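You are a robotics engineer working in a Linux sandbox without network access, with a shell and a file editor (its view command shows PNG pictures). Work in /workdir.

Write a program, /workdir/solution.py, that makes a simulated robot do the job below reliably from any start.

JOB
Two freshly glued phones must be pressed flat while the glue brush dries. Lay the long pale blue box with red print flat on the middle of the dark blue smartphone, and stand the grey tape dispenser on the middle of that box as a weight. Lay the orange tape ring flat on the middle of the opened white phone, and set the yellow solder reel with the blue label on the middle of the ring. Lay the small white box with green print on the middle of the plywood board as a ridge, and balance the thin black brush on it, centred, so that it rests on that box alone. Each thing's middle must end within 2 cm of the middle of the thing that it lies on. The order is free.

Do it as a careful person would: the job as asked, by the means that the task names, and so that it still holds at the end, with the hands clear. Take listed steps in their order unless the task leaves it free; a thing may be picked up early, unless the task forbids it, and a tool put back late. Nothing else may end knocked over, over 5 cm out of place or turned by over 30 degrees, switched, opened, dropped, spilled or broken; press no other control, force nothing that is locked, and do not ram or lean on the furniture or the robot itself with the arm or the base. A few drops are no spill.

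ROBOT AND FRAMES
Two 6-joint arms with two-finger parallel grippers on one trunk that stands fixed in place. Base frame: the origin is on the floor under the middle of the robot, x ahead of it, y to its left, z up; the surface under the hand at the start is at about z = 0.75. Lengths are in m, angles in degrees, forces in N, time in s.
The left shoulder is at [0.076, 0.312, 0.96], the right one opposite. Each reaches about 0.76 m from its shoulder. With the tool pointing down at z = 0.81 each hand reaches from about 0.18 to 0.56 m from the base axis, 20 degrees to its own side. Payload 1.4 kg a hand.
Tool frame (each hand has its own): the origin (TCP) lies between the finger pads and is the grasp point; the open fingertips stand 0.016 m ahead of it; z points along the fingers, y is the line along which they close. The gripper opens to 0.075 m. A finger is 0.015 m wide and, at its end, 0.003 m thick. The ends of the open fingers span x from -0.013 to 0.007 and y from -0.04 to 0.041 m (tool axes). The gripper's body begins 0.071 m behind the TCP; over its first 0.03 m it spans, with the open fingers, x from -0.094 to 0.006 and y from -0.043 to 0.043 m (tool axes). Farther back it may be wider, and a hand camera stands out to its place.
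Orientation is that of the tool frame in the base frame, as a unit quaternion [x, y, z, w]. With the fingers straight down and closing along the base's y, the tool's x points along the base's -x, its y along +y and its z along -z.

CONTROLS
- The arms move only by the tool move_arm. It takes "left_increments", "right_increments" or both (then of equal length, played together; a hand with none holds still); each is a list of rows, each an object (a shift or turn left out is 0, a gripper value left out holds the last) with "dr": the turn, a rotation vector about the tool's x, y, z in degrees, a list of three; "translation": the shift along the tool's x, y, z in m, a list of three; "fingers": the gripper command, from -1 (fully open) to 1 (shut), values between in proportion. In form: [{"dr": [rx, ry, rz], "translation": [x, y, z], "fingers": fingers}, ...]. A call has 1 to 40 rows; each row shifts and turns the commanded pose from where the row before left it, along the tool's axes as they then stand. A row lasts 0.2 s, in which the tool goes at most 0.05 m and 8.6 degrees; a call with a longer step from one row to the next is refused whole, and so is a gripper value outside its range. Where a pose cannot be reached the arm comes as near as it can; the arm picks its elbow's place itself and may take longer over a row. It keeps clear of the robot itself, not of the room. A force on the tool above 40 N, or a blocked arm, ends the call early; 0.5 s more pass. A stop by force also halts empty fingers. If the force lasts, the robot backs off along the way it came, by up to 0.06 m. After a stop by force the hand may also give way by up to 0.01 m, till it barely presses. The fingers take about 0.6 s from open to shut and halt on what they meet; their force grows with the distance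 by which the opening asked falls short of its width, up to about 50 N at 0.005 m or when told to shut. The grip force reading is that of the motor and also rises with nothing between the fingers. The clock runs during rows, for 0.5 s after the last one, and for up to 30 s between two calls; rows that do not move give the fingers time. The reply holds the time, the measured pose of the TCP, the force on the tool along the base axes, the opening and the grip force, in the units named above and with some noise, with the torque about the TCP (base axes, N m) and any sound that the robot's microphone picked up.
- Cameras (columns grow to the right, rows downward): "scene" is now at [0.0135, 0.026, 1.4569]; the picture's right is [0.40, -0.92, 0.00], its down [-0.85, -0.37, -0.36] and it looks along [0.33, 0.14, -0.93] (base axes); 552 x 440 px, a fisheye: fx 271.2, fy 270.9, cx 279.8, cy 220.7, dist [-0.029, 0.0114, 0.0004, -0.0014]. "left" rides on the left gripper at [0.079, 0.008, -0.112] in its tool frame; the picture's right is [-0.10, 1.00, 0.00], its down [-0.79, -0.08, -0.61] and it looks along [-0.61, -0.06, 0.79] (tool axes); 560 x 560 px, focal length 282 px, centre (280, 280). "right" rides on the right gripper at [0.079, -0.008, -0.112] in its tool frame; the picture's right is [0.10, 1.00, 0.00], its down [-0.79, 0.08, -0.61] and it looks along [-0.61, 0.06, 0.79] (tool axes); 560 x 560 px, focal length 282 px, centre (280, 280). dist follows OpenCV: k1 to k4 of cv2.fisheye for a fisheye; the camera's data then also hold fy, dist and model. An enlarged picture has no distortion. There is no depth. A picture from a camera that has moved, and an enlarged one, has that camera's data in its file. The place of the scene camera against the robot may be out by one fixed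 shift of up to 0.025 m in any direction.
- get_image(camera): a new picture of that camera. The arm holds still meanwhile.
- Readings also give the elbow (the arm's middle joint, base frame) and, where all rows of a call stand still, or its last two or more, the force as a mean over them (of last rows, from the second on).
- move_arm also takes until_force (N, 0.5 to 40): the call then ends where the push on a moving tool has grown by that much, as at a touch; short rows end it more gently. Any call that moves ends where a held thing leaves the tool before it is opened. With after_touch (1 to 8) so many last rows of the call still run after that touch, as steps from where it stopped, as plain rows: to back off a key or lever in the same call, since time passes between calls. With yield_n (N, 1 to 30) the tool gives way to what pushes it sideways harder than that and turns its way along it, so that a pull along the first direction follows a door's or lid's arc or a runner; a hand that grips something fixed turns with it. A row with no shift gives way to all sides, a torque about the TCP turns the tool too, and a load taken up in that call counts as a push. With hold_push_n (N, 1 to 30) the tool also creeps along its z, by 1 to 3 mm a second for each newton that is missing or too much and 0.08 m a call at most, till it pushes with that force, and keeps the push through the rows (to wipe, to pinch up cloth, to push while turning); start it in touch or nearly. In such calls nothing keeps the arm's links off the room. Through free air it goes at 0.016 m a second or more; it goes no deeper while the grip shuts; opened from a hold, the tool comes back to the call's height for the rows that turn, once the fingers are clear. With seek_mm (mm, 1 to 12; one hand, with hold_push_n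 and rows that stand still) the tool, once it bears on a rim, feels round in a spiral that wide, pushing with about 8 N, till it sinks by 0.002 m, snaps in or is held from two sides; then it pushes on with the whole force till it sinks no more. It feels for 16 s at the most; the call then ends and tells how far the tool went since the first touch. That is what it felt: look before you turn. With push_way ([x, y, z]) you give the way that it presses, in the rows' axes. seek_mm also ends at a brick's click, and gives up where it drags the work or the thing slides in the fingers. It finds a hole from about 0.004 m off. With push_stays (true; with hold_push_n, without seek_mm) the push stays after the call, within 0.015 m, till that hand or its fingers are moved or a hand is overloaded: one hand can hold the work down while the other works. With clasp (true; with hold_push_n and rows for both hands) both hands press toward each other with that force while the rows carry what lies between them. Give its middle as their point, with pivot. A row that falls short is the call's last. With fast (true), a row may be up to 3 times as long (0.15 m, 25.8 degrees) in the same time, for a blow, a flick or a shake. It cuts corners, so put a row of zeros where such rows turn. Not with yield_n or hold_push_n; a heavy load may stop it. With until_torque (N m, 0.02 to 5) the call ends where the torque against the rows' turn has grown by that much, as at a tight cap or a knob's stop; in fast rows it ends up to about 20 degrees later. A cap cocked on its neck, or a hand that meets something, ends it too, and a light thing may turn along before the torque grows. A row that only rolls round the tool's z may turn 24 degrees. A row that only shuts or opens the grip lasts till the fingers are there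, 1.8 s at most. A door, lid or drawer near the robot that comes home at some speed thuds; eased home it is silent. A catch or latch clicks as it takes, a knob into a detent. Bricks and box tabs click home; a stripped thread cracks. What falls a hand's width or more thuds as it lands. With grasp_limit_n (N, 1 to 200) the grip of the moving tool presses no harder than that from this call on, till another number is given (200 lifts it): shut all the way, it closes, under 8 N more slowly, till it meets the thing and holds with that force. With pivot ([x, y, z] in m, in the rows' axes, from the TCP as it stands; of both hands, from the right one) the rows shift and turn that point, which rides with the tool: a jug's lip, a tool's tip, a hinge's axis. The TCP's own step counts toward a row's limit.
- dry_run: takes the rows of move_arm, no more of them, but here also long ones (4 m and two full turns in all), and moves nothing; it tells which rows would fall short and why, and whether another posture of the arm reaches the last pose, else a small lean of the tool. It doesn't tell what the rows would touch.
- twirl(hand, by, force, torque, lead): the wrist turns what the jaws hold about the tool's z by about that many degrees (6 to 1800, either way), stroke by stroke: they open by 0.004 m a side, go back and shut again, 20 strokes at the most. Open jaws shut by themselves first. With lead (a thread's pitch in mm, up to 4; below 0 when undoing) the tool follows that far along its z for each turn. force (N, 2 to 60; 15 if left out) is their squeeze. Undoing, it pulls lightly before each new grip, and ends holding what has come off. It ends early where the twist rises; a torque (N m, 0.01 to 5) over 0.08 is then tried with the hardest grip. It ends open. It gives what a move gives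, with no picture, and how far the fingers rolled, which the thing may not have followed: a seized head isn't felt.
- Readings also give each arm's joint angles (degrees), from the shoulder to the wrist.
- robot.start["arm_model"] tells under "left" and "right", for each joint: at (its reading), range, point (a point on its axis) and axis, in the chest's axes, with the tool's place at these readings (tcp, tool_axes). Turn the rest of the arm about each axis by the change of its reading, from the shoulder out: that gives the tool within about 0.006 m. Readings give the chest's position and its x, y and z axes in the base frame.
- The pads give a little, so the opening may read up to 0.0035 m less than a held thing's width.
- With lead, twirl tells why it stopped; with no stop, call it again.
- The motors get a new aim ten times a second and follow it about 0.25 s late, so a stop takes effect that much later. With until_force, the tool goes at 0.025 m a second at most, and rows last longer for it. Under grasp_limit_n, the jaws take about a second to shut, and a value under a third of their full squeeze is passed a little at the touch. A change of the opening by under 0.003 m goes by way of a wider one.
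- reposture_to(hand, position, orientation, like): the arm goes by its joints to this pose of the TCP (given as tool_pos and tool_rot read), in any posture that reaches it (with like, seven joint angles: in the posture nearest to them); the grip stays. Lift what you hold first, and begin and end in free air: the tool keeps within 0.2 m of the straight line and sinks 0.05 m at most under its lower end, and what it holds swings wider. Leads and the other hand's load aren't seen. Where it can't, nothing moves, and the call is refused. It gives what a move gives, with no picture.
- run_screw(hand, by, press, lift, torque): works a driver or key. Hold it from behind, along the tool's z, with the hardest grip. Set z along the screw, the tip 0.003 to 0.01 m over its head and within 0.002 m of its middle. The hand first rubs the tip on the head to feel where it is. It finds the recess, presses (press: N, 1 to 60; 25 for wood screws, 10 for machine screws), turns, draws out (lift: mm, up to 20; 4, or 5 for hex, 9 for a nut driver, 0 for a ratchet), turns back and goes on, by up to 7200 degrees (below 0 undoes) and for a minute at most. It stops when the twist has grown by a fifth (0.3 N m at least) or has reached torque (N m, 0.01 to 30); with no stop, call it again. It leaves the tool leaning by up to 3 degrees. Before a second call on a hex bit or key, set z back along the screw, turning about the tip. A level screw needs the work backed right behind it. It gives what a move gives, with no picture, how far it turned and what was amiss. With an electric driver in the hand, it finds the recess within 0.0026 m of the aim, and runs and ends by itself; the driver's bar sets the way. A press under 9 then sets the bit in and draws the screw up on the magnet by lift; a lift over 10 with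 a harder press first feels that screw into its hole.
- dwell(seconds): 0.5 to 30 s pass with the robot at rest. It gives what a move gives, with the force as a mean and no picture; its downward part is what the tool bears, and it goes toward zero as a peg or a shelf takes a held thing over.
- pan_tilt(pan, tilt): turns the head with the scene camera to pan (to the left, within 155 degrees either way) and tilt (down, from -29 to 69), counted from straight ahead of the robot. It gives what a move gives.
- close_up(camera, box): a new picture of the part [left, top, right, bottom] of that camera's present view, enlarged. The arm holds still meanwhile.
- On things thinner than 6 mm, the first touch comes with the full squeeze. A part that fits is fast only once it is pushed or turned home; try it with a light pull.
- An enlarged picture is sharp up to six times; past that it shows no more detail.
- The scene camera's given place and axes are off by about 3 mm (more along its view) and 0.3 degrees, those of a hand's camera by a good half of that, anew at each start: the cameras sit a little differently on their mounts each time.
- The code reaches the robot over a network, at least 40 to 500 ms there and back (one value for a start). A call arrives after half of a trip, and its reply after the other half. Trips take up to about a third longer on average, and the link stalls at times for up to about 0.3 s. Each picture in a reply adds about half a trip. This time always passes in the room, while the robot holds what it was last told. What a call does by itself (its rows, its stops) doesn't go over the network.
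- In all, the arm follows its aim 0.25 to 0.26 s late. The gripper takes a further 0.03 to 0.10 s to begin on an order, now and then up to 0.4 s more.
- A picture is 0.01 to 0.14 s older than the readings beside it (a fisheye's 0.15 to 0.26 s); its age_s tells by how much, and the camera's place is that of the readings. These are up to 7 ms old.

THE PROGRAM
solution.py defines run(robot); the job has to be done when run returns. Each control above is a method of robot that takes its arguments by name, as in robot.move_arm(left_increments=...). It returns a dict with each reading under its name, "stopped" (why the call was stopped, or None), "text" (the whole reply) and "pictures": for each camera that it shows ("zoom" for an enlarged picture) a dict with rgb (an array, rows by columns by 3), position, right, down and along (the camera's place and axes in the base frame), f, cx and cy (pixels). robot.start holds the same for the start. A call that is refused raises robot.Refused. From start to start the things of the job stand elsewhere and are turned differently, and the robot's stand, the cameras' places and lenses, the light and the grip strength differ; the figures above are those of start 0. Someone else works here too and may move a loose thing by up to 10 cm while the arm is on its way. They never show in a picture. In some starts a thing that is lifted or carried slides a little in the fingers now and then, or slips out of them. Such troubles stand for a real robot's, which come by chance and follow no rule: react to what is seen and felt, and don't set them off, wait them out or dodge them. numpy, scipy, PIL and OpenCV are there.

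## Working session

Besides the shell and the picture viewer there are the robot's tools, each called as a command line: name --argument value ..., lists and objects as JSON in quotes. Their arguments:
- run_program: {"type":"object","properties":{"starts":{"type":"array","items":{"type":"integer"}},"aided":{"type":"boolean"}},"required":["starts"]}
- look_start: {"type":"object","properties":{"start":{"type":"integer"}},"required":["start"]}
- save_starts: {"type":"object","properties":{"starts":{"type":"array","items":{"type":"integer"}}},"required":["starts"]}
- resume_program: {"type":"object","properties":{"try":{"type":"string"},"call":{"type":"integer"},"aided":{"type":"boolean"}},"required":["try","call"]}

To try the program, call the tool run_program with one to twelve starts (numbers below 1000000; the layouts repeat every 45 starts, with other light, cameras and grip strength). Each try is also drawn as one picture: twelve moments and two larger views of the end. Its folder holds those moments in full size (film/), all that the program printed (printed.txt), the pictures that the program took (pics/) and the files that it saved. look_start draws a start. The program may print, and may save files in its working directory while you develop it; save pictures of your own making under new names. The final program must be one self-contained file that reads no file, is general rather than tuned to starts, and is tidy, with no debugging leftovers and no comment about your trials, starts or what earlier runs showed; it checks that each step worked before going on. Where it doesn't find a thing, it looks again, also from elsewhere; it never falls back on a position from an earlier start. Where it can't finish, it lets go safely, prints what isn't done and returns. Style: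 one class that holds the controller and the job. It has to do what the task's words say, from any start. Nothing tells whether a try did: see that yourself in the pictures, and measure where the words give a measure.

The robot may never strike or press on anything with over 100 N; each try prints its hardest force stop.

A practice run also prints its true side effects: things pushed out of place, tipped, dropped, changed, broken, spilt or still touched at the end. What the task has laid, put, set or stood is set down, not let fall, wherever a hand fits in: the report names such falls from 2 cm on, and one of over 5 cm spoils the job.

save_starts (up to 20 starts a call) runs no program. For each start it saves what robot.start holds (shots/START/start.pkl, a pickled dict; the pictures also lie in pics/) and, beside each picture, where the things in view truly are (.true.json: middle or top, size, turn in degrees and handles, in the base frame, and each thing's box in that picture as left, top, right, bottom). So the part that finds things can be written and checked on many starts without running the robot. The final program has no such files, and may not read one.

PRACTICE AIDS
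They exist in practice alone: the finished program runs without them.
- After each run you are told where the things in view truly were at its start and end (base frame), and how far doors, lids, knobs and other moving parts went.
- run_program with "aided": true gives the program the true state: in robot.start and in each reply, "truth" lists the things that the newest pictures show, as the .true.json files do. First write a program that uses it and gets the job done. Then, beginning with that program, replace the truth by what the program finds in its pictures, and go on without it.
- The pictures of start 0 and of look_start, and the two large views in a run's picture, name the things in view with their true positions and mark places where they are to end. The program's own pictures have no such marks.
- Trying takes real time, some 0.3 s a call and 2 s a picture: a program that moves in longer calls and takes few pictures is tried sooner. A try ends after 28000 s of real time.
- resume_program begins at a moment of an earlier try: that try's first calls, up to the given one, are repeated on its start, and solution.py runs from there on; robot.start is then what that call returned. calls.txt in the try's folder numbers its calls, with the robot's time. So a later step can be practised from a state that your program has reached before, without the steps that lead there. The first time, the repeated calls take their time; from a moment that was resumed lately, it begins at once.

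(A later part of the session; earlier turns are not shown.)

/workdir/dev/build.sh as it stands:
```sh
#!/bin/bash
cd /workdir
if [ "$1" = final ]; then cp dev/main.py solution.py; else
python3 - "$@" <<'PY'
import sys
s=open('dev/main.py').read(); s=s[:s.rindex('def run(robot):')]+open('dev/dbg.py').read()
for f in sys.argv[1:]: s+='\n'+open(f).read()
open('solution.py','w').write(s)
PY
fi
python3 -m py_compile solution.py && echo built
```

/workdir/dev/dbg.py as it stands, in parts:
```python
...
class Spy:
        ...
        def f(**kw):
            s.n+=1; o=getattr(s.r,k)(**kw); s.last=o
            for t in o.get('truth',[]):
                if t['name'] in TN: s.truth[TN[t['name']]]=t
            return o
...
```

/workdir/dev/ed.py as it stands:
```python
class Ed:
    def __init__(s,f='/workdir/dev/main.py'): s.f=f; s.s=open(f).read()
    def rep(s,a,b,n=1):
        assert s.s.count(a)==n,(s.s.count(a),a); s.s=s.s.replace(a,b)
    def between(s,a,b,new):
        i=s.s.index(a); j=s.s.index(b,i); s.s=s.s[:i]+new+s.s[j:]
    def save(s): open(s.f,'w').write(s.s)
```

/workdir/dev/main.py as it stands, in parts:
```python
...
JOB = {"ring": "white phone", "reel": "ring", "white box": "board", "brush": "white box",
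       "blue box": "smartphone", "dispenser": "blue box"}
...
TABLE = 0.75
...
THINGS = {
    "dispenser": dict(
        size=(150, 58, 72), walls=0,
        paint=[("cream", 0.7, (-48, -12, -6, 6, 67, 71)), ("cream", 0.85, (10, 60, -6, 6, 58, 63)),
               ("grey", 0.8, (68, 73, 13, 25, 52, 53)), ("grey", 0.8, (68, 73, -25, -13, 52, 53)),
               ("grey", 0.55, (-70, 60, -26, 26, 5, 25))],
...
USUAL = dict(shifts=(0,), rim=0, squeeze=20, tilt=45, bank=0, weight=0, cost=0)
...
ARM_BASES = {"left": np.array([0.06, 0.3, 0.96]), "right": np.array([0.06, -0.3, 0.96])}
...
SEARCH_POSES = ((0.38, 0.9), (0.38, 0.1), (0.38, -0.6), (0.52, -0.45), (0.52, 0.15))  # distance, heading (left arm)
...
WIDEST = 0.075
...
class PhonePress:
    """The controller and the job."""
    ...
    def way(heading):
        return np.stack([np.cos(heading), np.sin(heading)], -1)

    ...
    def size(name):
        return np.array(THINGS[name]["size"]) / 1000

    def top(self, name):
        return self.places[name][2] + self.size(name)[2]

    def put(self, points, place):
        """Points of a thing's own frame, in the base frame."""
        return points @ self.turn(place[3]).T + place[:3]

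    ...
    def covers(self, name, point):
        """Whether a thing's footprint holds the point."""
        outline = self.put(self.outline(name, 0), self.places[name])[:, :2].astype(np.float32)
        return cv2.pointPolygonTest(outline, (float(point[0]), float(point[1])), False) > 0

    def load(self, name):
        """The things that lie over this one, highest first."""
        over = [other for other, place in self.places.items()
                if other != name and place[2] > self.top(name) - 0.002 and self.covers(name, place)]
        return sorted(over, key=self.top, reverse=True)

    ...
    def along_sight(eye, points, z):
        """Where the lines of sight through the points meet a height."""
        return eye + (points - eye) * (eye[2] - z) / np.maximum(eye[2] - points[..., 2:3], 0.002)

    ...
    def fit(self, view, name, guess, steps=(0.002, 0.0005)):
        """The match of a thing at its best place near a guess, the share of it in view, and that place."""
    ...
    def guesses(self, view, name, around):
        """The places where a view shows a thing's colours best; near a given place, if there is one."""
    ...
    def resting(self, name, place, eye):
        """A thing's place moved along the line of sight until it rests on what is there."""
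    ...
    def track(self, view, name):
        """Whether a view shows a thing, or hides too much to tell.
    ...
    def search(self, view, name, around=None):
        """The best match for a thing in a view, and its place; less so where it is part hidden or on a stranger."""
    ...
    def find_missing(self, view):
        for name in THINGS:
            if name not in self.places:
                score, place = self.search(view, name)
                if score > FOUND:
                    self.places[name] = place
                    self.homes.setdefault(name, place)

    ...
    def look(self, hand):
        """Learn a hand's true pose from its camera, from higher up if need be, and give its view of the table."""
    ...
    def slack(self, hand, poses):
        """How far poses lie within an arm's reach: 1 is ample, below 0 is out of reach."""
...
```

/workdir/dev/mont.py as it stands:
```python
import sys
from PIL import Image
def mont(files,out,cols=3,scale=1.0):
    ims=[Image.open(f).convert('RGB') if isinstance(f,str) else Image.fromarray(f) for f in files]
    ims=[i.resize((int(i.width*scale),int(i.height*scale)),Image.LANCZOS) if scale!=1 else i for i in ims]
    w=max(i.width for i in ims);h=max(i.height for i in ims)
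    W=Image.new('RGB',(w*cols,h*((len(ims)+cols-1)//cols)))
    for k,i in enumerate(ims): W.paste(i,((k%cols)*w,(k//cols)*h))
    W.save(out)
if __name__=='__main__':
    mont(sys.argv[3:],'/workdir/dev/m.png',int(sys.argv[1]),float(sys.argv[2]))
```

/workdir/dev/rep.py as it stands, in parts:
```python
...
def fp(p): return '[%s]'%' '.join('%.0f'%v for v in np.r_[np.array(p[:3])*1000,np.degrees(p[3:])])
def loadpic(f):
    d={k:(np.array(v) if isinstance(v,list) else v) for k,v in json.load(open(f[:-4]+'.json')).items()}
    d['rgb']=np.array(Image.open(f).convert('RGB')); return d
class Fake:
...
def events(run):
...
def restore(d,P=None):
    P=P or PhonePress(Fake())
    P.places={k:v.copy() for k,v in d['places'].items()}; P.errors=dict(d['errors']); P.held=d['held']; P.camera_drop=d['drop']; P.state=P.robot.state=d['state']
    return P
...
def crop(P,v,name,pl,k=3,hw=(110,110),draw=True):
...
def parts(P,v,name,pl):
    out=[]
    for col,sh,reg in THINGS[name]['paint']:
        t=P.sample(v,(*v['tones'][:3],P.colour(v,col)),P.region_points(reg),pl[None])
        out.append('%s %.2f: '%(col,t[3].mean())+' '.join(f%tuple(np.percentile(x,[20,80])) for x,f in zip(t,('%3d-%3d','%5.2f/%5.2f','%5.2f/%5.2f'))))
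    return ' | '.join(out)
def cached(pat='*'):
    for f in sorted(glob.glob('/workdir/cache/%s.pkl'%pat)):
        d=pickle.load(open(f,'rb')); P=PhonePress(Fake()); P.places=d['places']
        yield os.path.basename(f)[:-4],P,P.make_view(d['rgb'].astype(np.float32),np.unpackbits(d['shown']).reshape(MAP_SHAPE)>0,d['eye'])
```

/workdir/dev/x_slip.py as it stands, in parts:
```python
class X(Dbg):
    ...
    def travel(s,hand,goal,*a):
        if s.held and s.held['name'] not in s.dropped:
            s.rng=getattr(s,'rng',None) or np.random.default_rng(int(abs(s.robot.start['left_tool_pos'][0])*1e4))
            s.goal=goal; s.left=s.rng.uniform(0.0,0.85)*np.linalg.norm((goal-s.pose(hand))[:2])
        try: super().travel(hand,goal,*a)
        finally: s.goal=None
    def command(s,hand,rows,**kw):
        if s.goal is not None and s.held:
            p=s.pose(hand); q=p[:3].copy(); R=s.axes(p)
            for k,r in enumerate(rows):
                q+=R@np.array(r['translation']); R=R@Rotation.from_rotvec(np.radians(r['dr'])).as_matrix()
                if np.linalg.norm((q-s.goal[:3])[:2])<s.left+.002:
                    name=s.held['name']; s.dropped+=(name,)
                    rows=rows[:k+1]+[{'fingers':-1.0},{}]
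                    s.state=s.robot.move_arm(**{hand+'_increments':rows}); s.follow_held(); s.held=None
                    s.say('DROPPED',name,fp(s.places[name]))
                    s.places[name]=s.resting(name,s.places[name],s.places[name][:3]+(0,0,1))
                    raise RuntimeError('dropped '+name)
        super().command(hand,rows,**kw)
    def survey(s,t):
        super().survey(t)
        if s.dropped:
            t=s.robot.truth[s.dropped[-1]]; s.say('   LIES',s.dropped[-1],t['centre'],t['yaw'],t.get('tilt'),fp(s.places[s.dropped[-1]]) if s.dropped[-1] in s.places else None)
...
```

```bash
cd /workdir/dev && cp main.py main_v4.py && python3 - <<'EOF'
from ed import Ed
e=Ed()
e.rep('''[{"fingers": 1 - 2 * opening / WIDEST}, {}]''','''[{"fingers": max(1 - 2 * opening / WIDEST, -1.0)}, {}]''')
e.rep('''            if len(self.places) < len(THINGS):
                heading *= np.sign(ARM_BASES[hand][1])
                spot = ARM_BASES[hand][:2] + distance * self.way(heading)
                self.travel(hand, np.r_[spot, 0.9, heading, 0.8 * distance, 0], 0.02)
                self.find_missing(self.look(hand))
''','''            heading *= np.sign(ARM_BASES[hand][1])
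            pose = np.r_[ARM_BASES[hand][:2] + distance * self.way(heading), 0.9, heading, 0.8 * distance, 0]
            if len(self.places) < len(THINGS) and self.slack(hand, pose[None])[0] > 0:
                self.travel(hand, pose, 0.02)
                self.find_missing(self.look(hand))
''')
e.rep('''    dict(USUAL, name="brush", width=8''','''    dict(USUAL, name="white box", width=40, opening=49, tips=(6, 12), shifts=(0, -18, 18, -34, 34), tilt=40, cost=1),
    dict(USUAL, name="brush", width=8''')
e.rep('''    dict(USUAL, name="dispenser", width=58''','''    dict(USUAL, name="blue box", width=50, opening=59, tips=(5, 11), shifts=(0, -20, 20, -42, 42), cost=1),
    dict(USUAL, name="dispenser", width=58''')
e.between('''    def covers(self, name, point):''','''    def load(self''','''    def covers(self, name, point, margin=OVERHANG):
        """Whether a thing's footprint, with a margin, holds the point."""
        outline = self.put(self.outline(name, 0), self.places[name])[:, :2].astype(np.float32)
        return cv2.pointPolygonTest(outline, (float(point[0]), float(point[1])), True) > -margin

''')
e.rep('''REEL_TAIL = 0.01 ''','''OVERHANG = 0.015  # how far beyond its support's edge a thing's middle may seem to lie
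REEL_TAIL = 0.01 ''')
e.rep('''            yield self.resting(name, np.array([*spots[cell], foot, yaws[turns[cell]]]), eye)''','''            yield from self.restings(name, np.array([*spots[cell], foot, yaws[turns[cell]]]), eye)''')
e.between('''    def resting(self''','''    def track(self''','''    def restings(self, name, place, eye):
        """The places on a thing's line of sight where it could rest on what is there, highest first."""
        rise = self.size(name)[2] / 2
        middle = place[:3] + (0, 0, rise)
        above = self.load(name) if name in self.places else []
        for other in sorted(self.places, key=self.top, reverse=True):
            spot = self.along_sight(eye, middle, self.top(other) + rise)
            if name in JOB and other not in (name, "brush", *above) and self.covers(other, spot):
                yield np.r_[spot[:2], self.top(other), place[3]]
                if self.covers(other, spot, 0):
                    return
        yield np.r_[self.along_sight(eye, middle, TABLE + rise)[:2], TABLE, place[3]]

''')
e.rep('''self.places[name] = self.resting(name, self.places[name], self.places[name][:3] + (0, 0, 1))''','''self.places[name] = next(self.restings(name, self.places[name], self.places[name][:3] + (0, 0, 1)))''')
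e.rep('''self.size(name)[2] - 0.008)''','''self.size(name)[2] - 0.006)''')
e.save()
EOF
sed -i 's/s.resting(name,s.places\[name\],s.places\[name\]\[:3\]+(0,0,1))/next(s.restings(name,s.places[name],s.places[name][:3]+(0,0,1)))/' x_slip.py
grep -n resting *.py | grep -v main_v | head -20; cat t6.py; cat t7.py; ls ../cache | wc -l
python3 - <<'EOF'
import sys; sys.path.insert(0,'/workdir/dev')
from rep import *
P=PhonePress(Fake())
for hand in ARM_BASES:
    for d,h in SEARCH_POSES:
        h*=np.sign(ARM_BASES[hand][1]); pose=np.r_[ARM_BASES[hand][:2]+d*P.way(h),.9,h,.8*d,0]; print(hand,fp(pose),P.slack(hand,pose[None]))
EOF
```

```text
main.py:420:            yield from self.restings(name, np.array([*spots[cell], foot, yaws[turns[cell]]]), eye)
main.py:423:    def restings(self, name, place, eye):
main.py:671:            self.places[name] = next(self.restings(name, self.places[name], self.places[name][:3] + (0, 0, 1)))
x_slip.py:19:                    s.places[name]=next(s.restings(name,s.places[name],s.places[name][:3]+(0,0,1)))
# finder margins on cached head views
from rep import *
name=sys.argv[1]
for tag,P,v in cached(sys.argv[2] if len(sys.argv)>2 else '*'):
    old=P.places.pop(name,None)
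    fits=sorted([P.fit(v,name,g)+(i,) for i,g in enumerate(P.guesses(v,name,None))],key=lambda f:-f[0]*(f[1]>.35))
    b=fits[0]; o=[f for f in fits if np.linalg.norm((f[2]-b[2])[:2])>0.07]
    print(tag[4:],'%.2f'%b[0],'r%d'%b[3],fp(b[2]-old),'|','%.2f'%o[0][0] if o else None)
# replay hand looks: registration + stay/score of the tracked things
from rep import *
for run in sys.argv[1:]:
    ev=events(run); log=open(glob.glob('/workdir/runs/'+run)[0]+'/dbg.txt').read().splitlines(); last=None
    for d in ev:
        if d['tag']!='look': continue
        names=[l.split('track ')[1].split(' True')[0].split(' False')[0] for l in log if l.split()[0]==str(d['n']) and ' track ' in l]
        P,v=view_at(run,d['n'])
        for n in names:
            pl=P.places[n]; st,seen,_=P.fit(v,n,pl,(0.0005,)); sc,_,p=P.fit(v,n,pl); ok=P.track(v,n)
            print(d['n'],n,'stay %.2f best %.2f seen %.2f'%(st,sc,seen),fp(p-pl),ok,'MOVED '+fp(P.places[n]-pl) if P.places[n] is not pl else '',flush=True)
30
left [296 598 900 52 17 0] [3.71]
left [438 338 900 6 17 0] [3.71]
left [374 85 900 -34 17 0] [3.71]
left [528 74 900 -26 24 0] [1.73]
left [574 378 900 9 24 0] [1.73]
right [296 -598 900 -52 17 0] [-2.03]
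right [438 -338 900 -6 17 0] [3.06]
right [374 -85 900 34 17 0] [3.71]
right [528 -74 900 26 24 0] [1.73]
right [574 -378 900 -9 24 0] [1.73]
```

```bash
cd /workdir/dev && (python3 t6.py brush | awk '{printf "%s; ", $0}' ; echo; ) & cd /workdir/dev && timeout 550 python3 mock.py "[36,8,16,17,18,20,5,11]" | cut -c1-200; wait
```

```text
36 rig r45 RIM21 2.0|rel r25 0.0|whx r15 0.4|brh r15 0.1|blx l30 0.7|dir l35 0.6 w0.5 
8 rig>SPOT l45 RIM21 2.1|rig r30 0.1|rel r35 0.2|whx r15 0.4|brh r15 0.1|blx l35 0.9|dir l40 0.4 w0.5 
16 rig l45 RIM23 2.2|rel r20 0.0|whx l15 0.1|brh r15 0.4|blx l15 0.6|dir l15 0.4 w0.5 
17 rig l40 0.3|rel r25 0.1|whx r15 0.4|brh r15 0.1|blx l25 0.7|dir l30 0.6 w0.5 
18 rig r45 0.7|rel r25 0.0|whx r15 0.4|brh r15 0.1|blx l25 0.6|dir l35 0.4 w0.0 
20 rig l45 0.5|rel r15 0.0|whx l25 0.1|brh r15 0.5|blx l15 0.4|dir l25 0.4 w0.4 
5 rig l45 0.5|rel r25 0.0|whx r15 0.3|brh r15 0.1|blx l20 0.7|dir l30 0.4 w0.4 
11 rig l35 0.2|rel r20 0.0|whx l25 0.2|brh r15 0.4|blx l15 0.6|dir l15 0.4 w0.5 
start0_000 1.57 r0 [0 -1 0 1] | 0.78; start13_000 1.58 r0 [-0 0 0 0] | 1.00; start4_000 1.56 r0 [-124 -244 -7 -271] | 0.90; start8_000 1.62 r0 [0 -0 0 -1] | 1.02; start101_000 1.56 r0 [-6 0 0 -1] | 1.02; start102_000 1.59 r0 [0 0 0 -1] | 1.09; start106_000 1.56 r0 [-5 -0 0 -1] | 0.94; start111_000 1.56 r0 [-3 0 0 -1] | 0.86; start118_000 1.56 r0 [-5 0 0 -1] | 0.94; start120_000 1.57 r0 [-6 0 0 -1] | 1.09; start126_000 1.55 r0 [1 -0 0 1] | 0.95; start129_000 1.63 r0 [-4 -0 0 -1] | 1.18; start130_000 1.55 r0 [-4 -0 0 -1] | 1.23; start131_000 1.56 r0 [1 -1 0 1] | 1.40; start92_000 1.61 r0 [1 0 0 -1] | 0.88; start96_000 1.61 r0 [-3 -1 0 1] | 0.98; start4_012 1.55 r0 [-5 0 0 -1] | 1.01; start4_223 1.66 r0 [0 0 0 361] | 0.83; start136_010 1.52 r0 [-9 0 0 0] | 0.90; start136_306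 1.70 r0 [2 2 0 -1] | 1.08; start137_011 1.57 r0 [-0 0 0 -1] | 0.92; start137_293 1.63 r0 [0 -1 0 -1] | 0.85; start138_012 1.58 r0 [-3 -0 0 1] | 0.89; start138_333 1.58 r0 [1 -0 0 1] | 0.86; start140_012 1.53 r0 [-4 -0 0 -1] | 0.85; start140_242 1.64 r0 [-5 2 0 361] | 0.93; start142_012 1.56 r0 [-27 -213 -7 -271] | 0.99; start142_299 1.56 r0 [-26 -214 -7 -270] | 0.82; start144_012 1.48 r0 [1 -2 0 2] | 1.12; start144_436 1.62 r0 [-94 116 32 -231] | 1.05; 
```

```bash
cd /workdir && ls runs | tail -8; grep -n "LIES\|DROPPED\|TROUBLE" runs/021_start184/dbg.txt runs/021_start187/dbg.txt runs/021_start205/dbg.txt | cut -c1-200 | head -50
```

```text
020_start173
020_start180
021_start181
021_start184
021_start187
021_start192
021_start205
021_start216
runs/021_start184/dbg.txt:24: 28  49.2 DROPPED ring [579 55 777 91]
runs/021_start184/dbg.txt:26: 28  49.2 TROUBLE RuntimeError('dropped ring')
runs/021_start184/dbg.txt:34: 39  56.8    LIES ring [0.586, 0.068, 0.756] -128.0 0 [581 62 750 94]
runs/021_start184/dbg.txt:66: 73  97.0    LIES ring [0.532, -0.051, 0.762] -134.0 0 [527 -57 757 90]
runs/021_start184/dbg.txt:90: 96 128.1 DROPPED reel [526 -220 796 1]
runs/021_start184/dbg.txt:92: 96 128.1 TROUBLE RuntimeError('dropped reel')
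runs/021_start184/dbg.txt:100:106 133.8    LIES reel [0.548, -0.213, 0.763] 86.0 0 [530 -219 750 1]
runs/021_start184/dbg.txt:128:139 171.9    LIES reel [0.536, -0.052, 0.781] 85.0 0 [517 -58 769 0]
runs/021_start184/dbg.txt:144:152 194.8 DROPPED white box [328 -140 771 85]
runs/021_start184/dbg.txt:146:152 194.8 TROUBLE RuntimeError('dropped white box')
runs/021_start184/dbg.txt:152:162 200.8    LIES white box [0.331, -0.135, 0.765] 85.0 0 [327 -142 750 86]
runs/021_start184/dbg.txt:181:197 242.8    LIES white box [0.311, 0.053, 0.774] 118.0 0 [306 47 759 -242]
runs/021_start184/dbg.txt:198:212 269.5 DROPPED brush [321 -32 809 92]
runs/021_start184/dbg.txt:200:212 269.5 TROUBLE RuntimeError('dropped brush')
runs/021_start184/dbg.txt:208:222 276.4    LIES brush [0.348, -0.031, 0.765] -119.0 6 None
runs/021_start184/dbg.txt:253:255 346.4 DROPPED blue box [508 162 791 -270]
runs/021_start184/dbg.txt:255:255 346.4 TROUBLE RuntimeError('dropped blue box')
runs/021_start184/dbg.txt:268:267 354.6    LIES blue box [0.512, 0.171, 0.771] 91.0 0 [506 165 759 -270]
runs/021_start184/dbg.txt:322:298 421.4 DROPPED dispenser [515 165 817 -90]
runs/021_start184/dbg.txt:324:298 421.4 TROUBLE RuntimeError('dropped dispenser')
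runs/021_start184/dbg.txt:337:309 429.4    LIES dispenser [0.512, 0.178, 0.819] 91.0 0 [507 173 783 -89]
runs/021_start187/dbg.txt:24: 29  64.9 DROPPED ring [622 -8 783 270]
runs/021_start187/dbg.txt:26: 29  64.9 TROUBLE RuntimeError('dropped ring')
runs/021_start187/dbg.txt:33: 40  73.5    LIES ring [0.63, 0.006, 0.756] 94.0 0 [624 -3 750 267]
runs/021_start187/dbg.txt:66: 75 134.3    LIES ring [0.587, -0.101, 0.762] 74.0 0 [580 -109 757 239]
runs/021_start187/dbg.txt:82: 92 168.8 DROPPED reel [579 -133 792 -0]
runs/021_start187/dbg.txt:84: 92 168.8 TROUBLE RuntimeError('dropped reel')
runs/021_start187/dbg.txt:92:102 175.1    LIES reel [0.6, -0.13, 0.769] 95.0 0 [569 -138 769 2]
runs/021_start187/dbg.txt:129:144 239.9    LIES reel [0.574, -0.154, 0.769] 56.0 0 [554 -154 757 327]
runs/021_start187/dbg.txt:157:178 290.9    LIES reel [0.583, -0.101, 0.781] 46.0 1 [565 -100 769 317]
runs/021_start187/dbg.txt:173:194 325.8 DROPPED white box [440 -161 777 83]
runs/021_start187/dbg.txt:175:194 325.8 TROUBLE RuntimeError('dropped white box')
runs/021_start187/dbg.txt:182:204 334.2    LIES white box [0.449, -0.156, 0.765] 83.0 0 [443 -163 750 83]
runs/021_start187/dbg.txt:211:237 388.7    LIES white box [0.328, -0.071, 0.774] 62.0 0 [322 -81 759 62]
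runs/021_start187/dbg.txt:222:246 408.2 TROUBLE RuntimeError('the brush is not where it was')
runs/021_start187/dbg.txt:230:256 419.6    LIES white box [0.328, -0.071, 0.774] 62.0 0 [322 -81 759 62]
runs/021_start187/dbg.txt:247:273 458.1 DROPPED brush [379 -131 809 44]
runs/021_start187/dbg.txt:249:273 458.1 TROUBLE RuntimeError('dropped brush')
runs/021_start187/dbg.txt:257:283 465.4    LIES brush [0.387, -0.127, 0.767] -133.0 0 [379 -138 759 47]
runs/021_start187/dbg.txt:288:321 526.4    LIES brush [0.327, -0.069, 0.797] -118.0 0 [321 -78 789 62]
runs/021_start187/dbg.txt:306:340 565.1 DROPPED blue box [532 100 790 -269]
runs/021_start187/dbg.txt:308:340 565.1 TROUBLE RuntimeError('dropped blue box')
runs/021_start187/dbg.txt:316:351 574.5    LIES blue box [0.533, 0.109, 0.771] 91.0 0 [527 100 759 -269]
runs/021_start187/dbg.txt:343:390 635.8    LIES blue box [0.557, 0.12, 0.771] 91.0 0 [551 111 759 -270]
runs/021_start187/dbg.txt:359:407 671.2 DROPPED dispenser [545 146 830 -60]
runs/021_start187/dbg.txt:361:407 671.2 TROUBLE RuntimeError('dropped dispenser')
runs/021_start187/dbg.txt:369:417 680.2    LIES dispenser [0.536, 0.169, 0.819] 121.0 0 [549 166 759 301]
runs/021_start187/dbg.txt:376:421 693.9 TROUBLE RuntimeError('the dispenser is not where it was')
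runs/021_start187/dbg.txt:383:432 707.9    LIES dispenser [0.536, 0.169, 0.819] 121.0 0 [549 166 759 301]
runs/021_start187/dbg.txt:390:436 721.7 TROUBLE RuntimeError('the dispenser is not where it was')
```

```bash
cd /workdir/dev && cat > t9.py <<'EOF'
from rep import *
ims=[]
for pat in ['*131_000','*130_000','*129_000']:
  for tag,P,v in cached(pat):
    old=P.places.pop('brush')
    fits=sorted([P.fit(v,'brush',g) for g in P.guesses(v,'brush',None)],key=lambda f:-f[0]*(f[1]>.35))
    b=fits[0]; o=[f for f in fits if np.linalg.norm((f[2]-b[2])[:2])>0.07][0]
    print(tag,o[:2],fp(o[2]),parts(P,v,'brush',o[2]), P.search(v,'brush')[0])
    ims.append(crop(P,v,'brush',o[2],2,draw=2))
Image.fromarray(np.hstack(ims)).save('/tmp/a.png')
for run,n,name in (('021_start184',222,'brush'),('021_start187',417,'dispenser')):
    ev=events(run); d=min((d for d in ev if d['tag']=='survey'),key=lambda d:abs(d['n']-n))
    P=restore(d); P.homes={}; P.survey([loadpic(f) for f in d['files']]); print(run,{k:fp(p) for k,p in P.places.items()})
EOF
python3 t9.py
```

```text
008_start131_000 (np.float64(1.4022467661013929), np.float32(0.8125)) [584 -509 750 87] black 0.66: 100-105  0.02/ 0.02  0.01/ 0.02 | black 0.74:  98-103  0.02/ 0.02  0.01/ 0.02 | bristles 0.07:   3-  3  0.00/ 0.00  0.00/ 0.00 | not black 1.00:  27- 48  0.08/ 0.21 -0.01/ 0.01 | not black 1.00: 111-131  0.02/ 0.03  0.00/ 0.02 1.55692059925661
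008_start130_000 (np.float64(1.233241277281195), np.float32(1.0)) [568 34 750 89] black 0.60:  49- 55  0.03/ 0.04 -0.02/-0.01 | black 0.61:  50- 58  0.03/ 0.04 -0.02/-0.01 | bristles 0.44:  62-139  0.04/ 0.05  0.07/ 0.07 | not black 0.96: 103-112  0.15/ 0.16  0.05/ 0.09 | not black 1.00:  44-132 -0.09/-0.05 -0.05/-0.02 1.5545274065968036
008_start129_000 (np.float64(1.1794844280189738), np.float32(1.0)) [565 177 750 271] black 0.49:  38- 85  0.03/ 0.04 -0.02/ 0.06 | black 0.69:  36- 40 -0.00/ 0.03 -0.04/-0.01 | bristles 0.29:  76-164  0.05/ 0.25 -0.00/ 0.06 | not black 1.00:  77-101 -0.02/-0.01 -0.17/-0.07 | not black 0.87:  83-104  0.05/ 0.22 -0.01/ 0.02 1.626504617839538
021_start184 {'dispenser': '[367 374 750 1]', 'reel': '[517 -58 769 0]', 'blue box': '[415 242 750 90]', 'white box': '[306 47 759 -242]', 'smartphone': '[504 162 750 270]', 'white phone': '[526 -56 750 91]', 'board': '[304 47 750 348]', 'ring': '[527 -57 757 90]', 'brush': '[344 -42 750 58]'}
021_start187 {'dispenser': '[530 161 783 302]', 'reel': '[565 -100 769 317]', 'blue box': '[551 111 759 -270]', 'white box': '[322 -81 759 62]', 'smartphone': '[553 109 750 90]', 'white phone': '[564 -111 750 86]', 'board': '[321 -78 750 272]', 'ring': '[570 -107 757 287]', 'brush': '[321 -78 789 62]'}
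```

View /tmp/a.png

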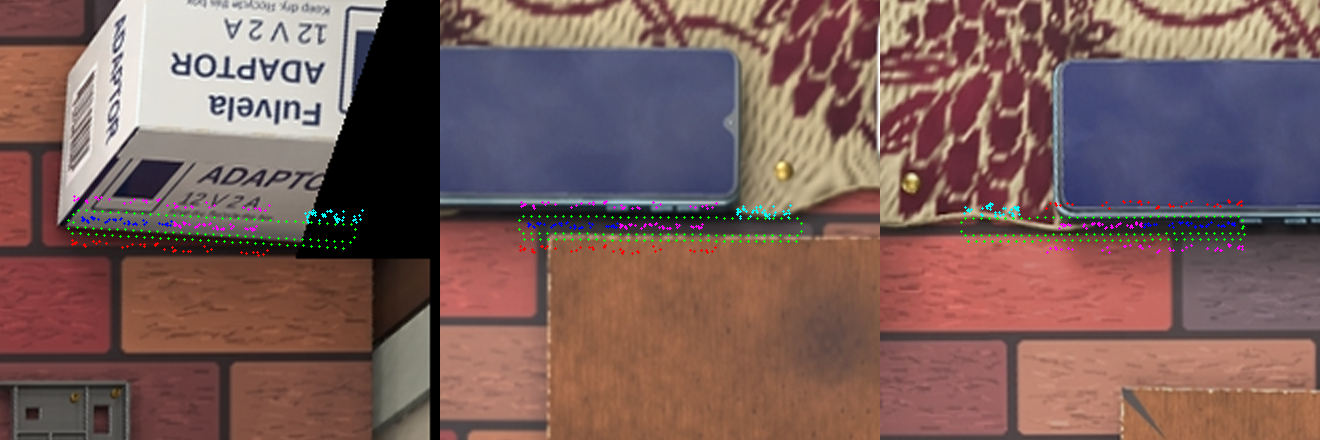

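```bash
cd /workdir && ls runs | grep -E "^0(1[4-9]|2)" | sed 's/_start/ /' | awk '{printf "%s:%d(L%d) ", $1,$2,$2%45}'; echo; dev/build.sh
```

```text
014:1(L1) 014:12(L12) 014:13(L13) 015:0(L0) 015:41(L41) 015:6(L6) 016:0(L0) 016:41(L41) 016:6(L6) 016:8(L8) 017:0(L0) 017:32(L32) 017:34(L34) 017:41(L41) 017:45(L0) 018:0(L0) 018:135(L0) 018:45(L0) 018:90(L0) 019:151(L16) 019:163(L28) 019:173(L38) 019:174(L39) 019:175(L40) 019:188(L8) 020:151(L16) 020:152(L17) 020:155(L20) 020:158(L23) 020:160(L25) 020:163(L28) 020:173(L38) 020:180(L0) 021:181(L1) 021:184(L4) 021:187(L7) 021:192(L12) 021:205(L25) 021:216(L36) 
built
```

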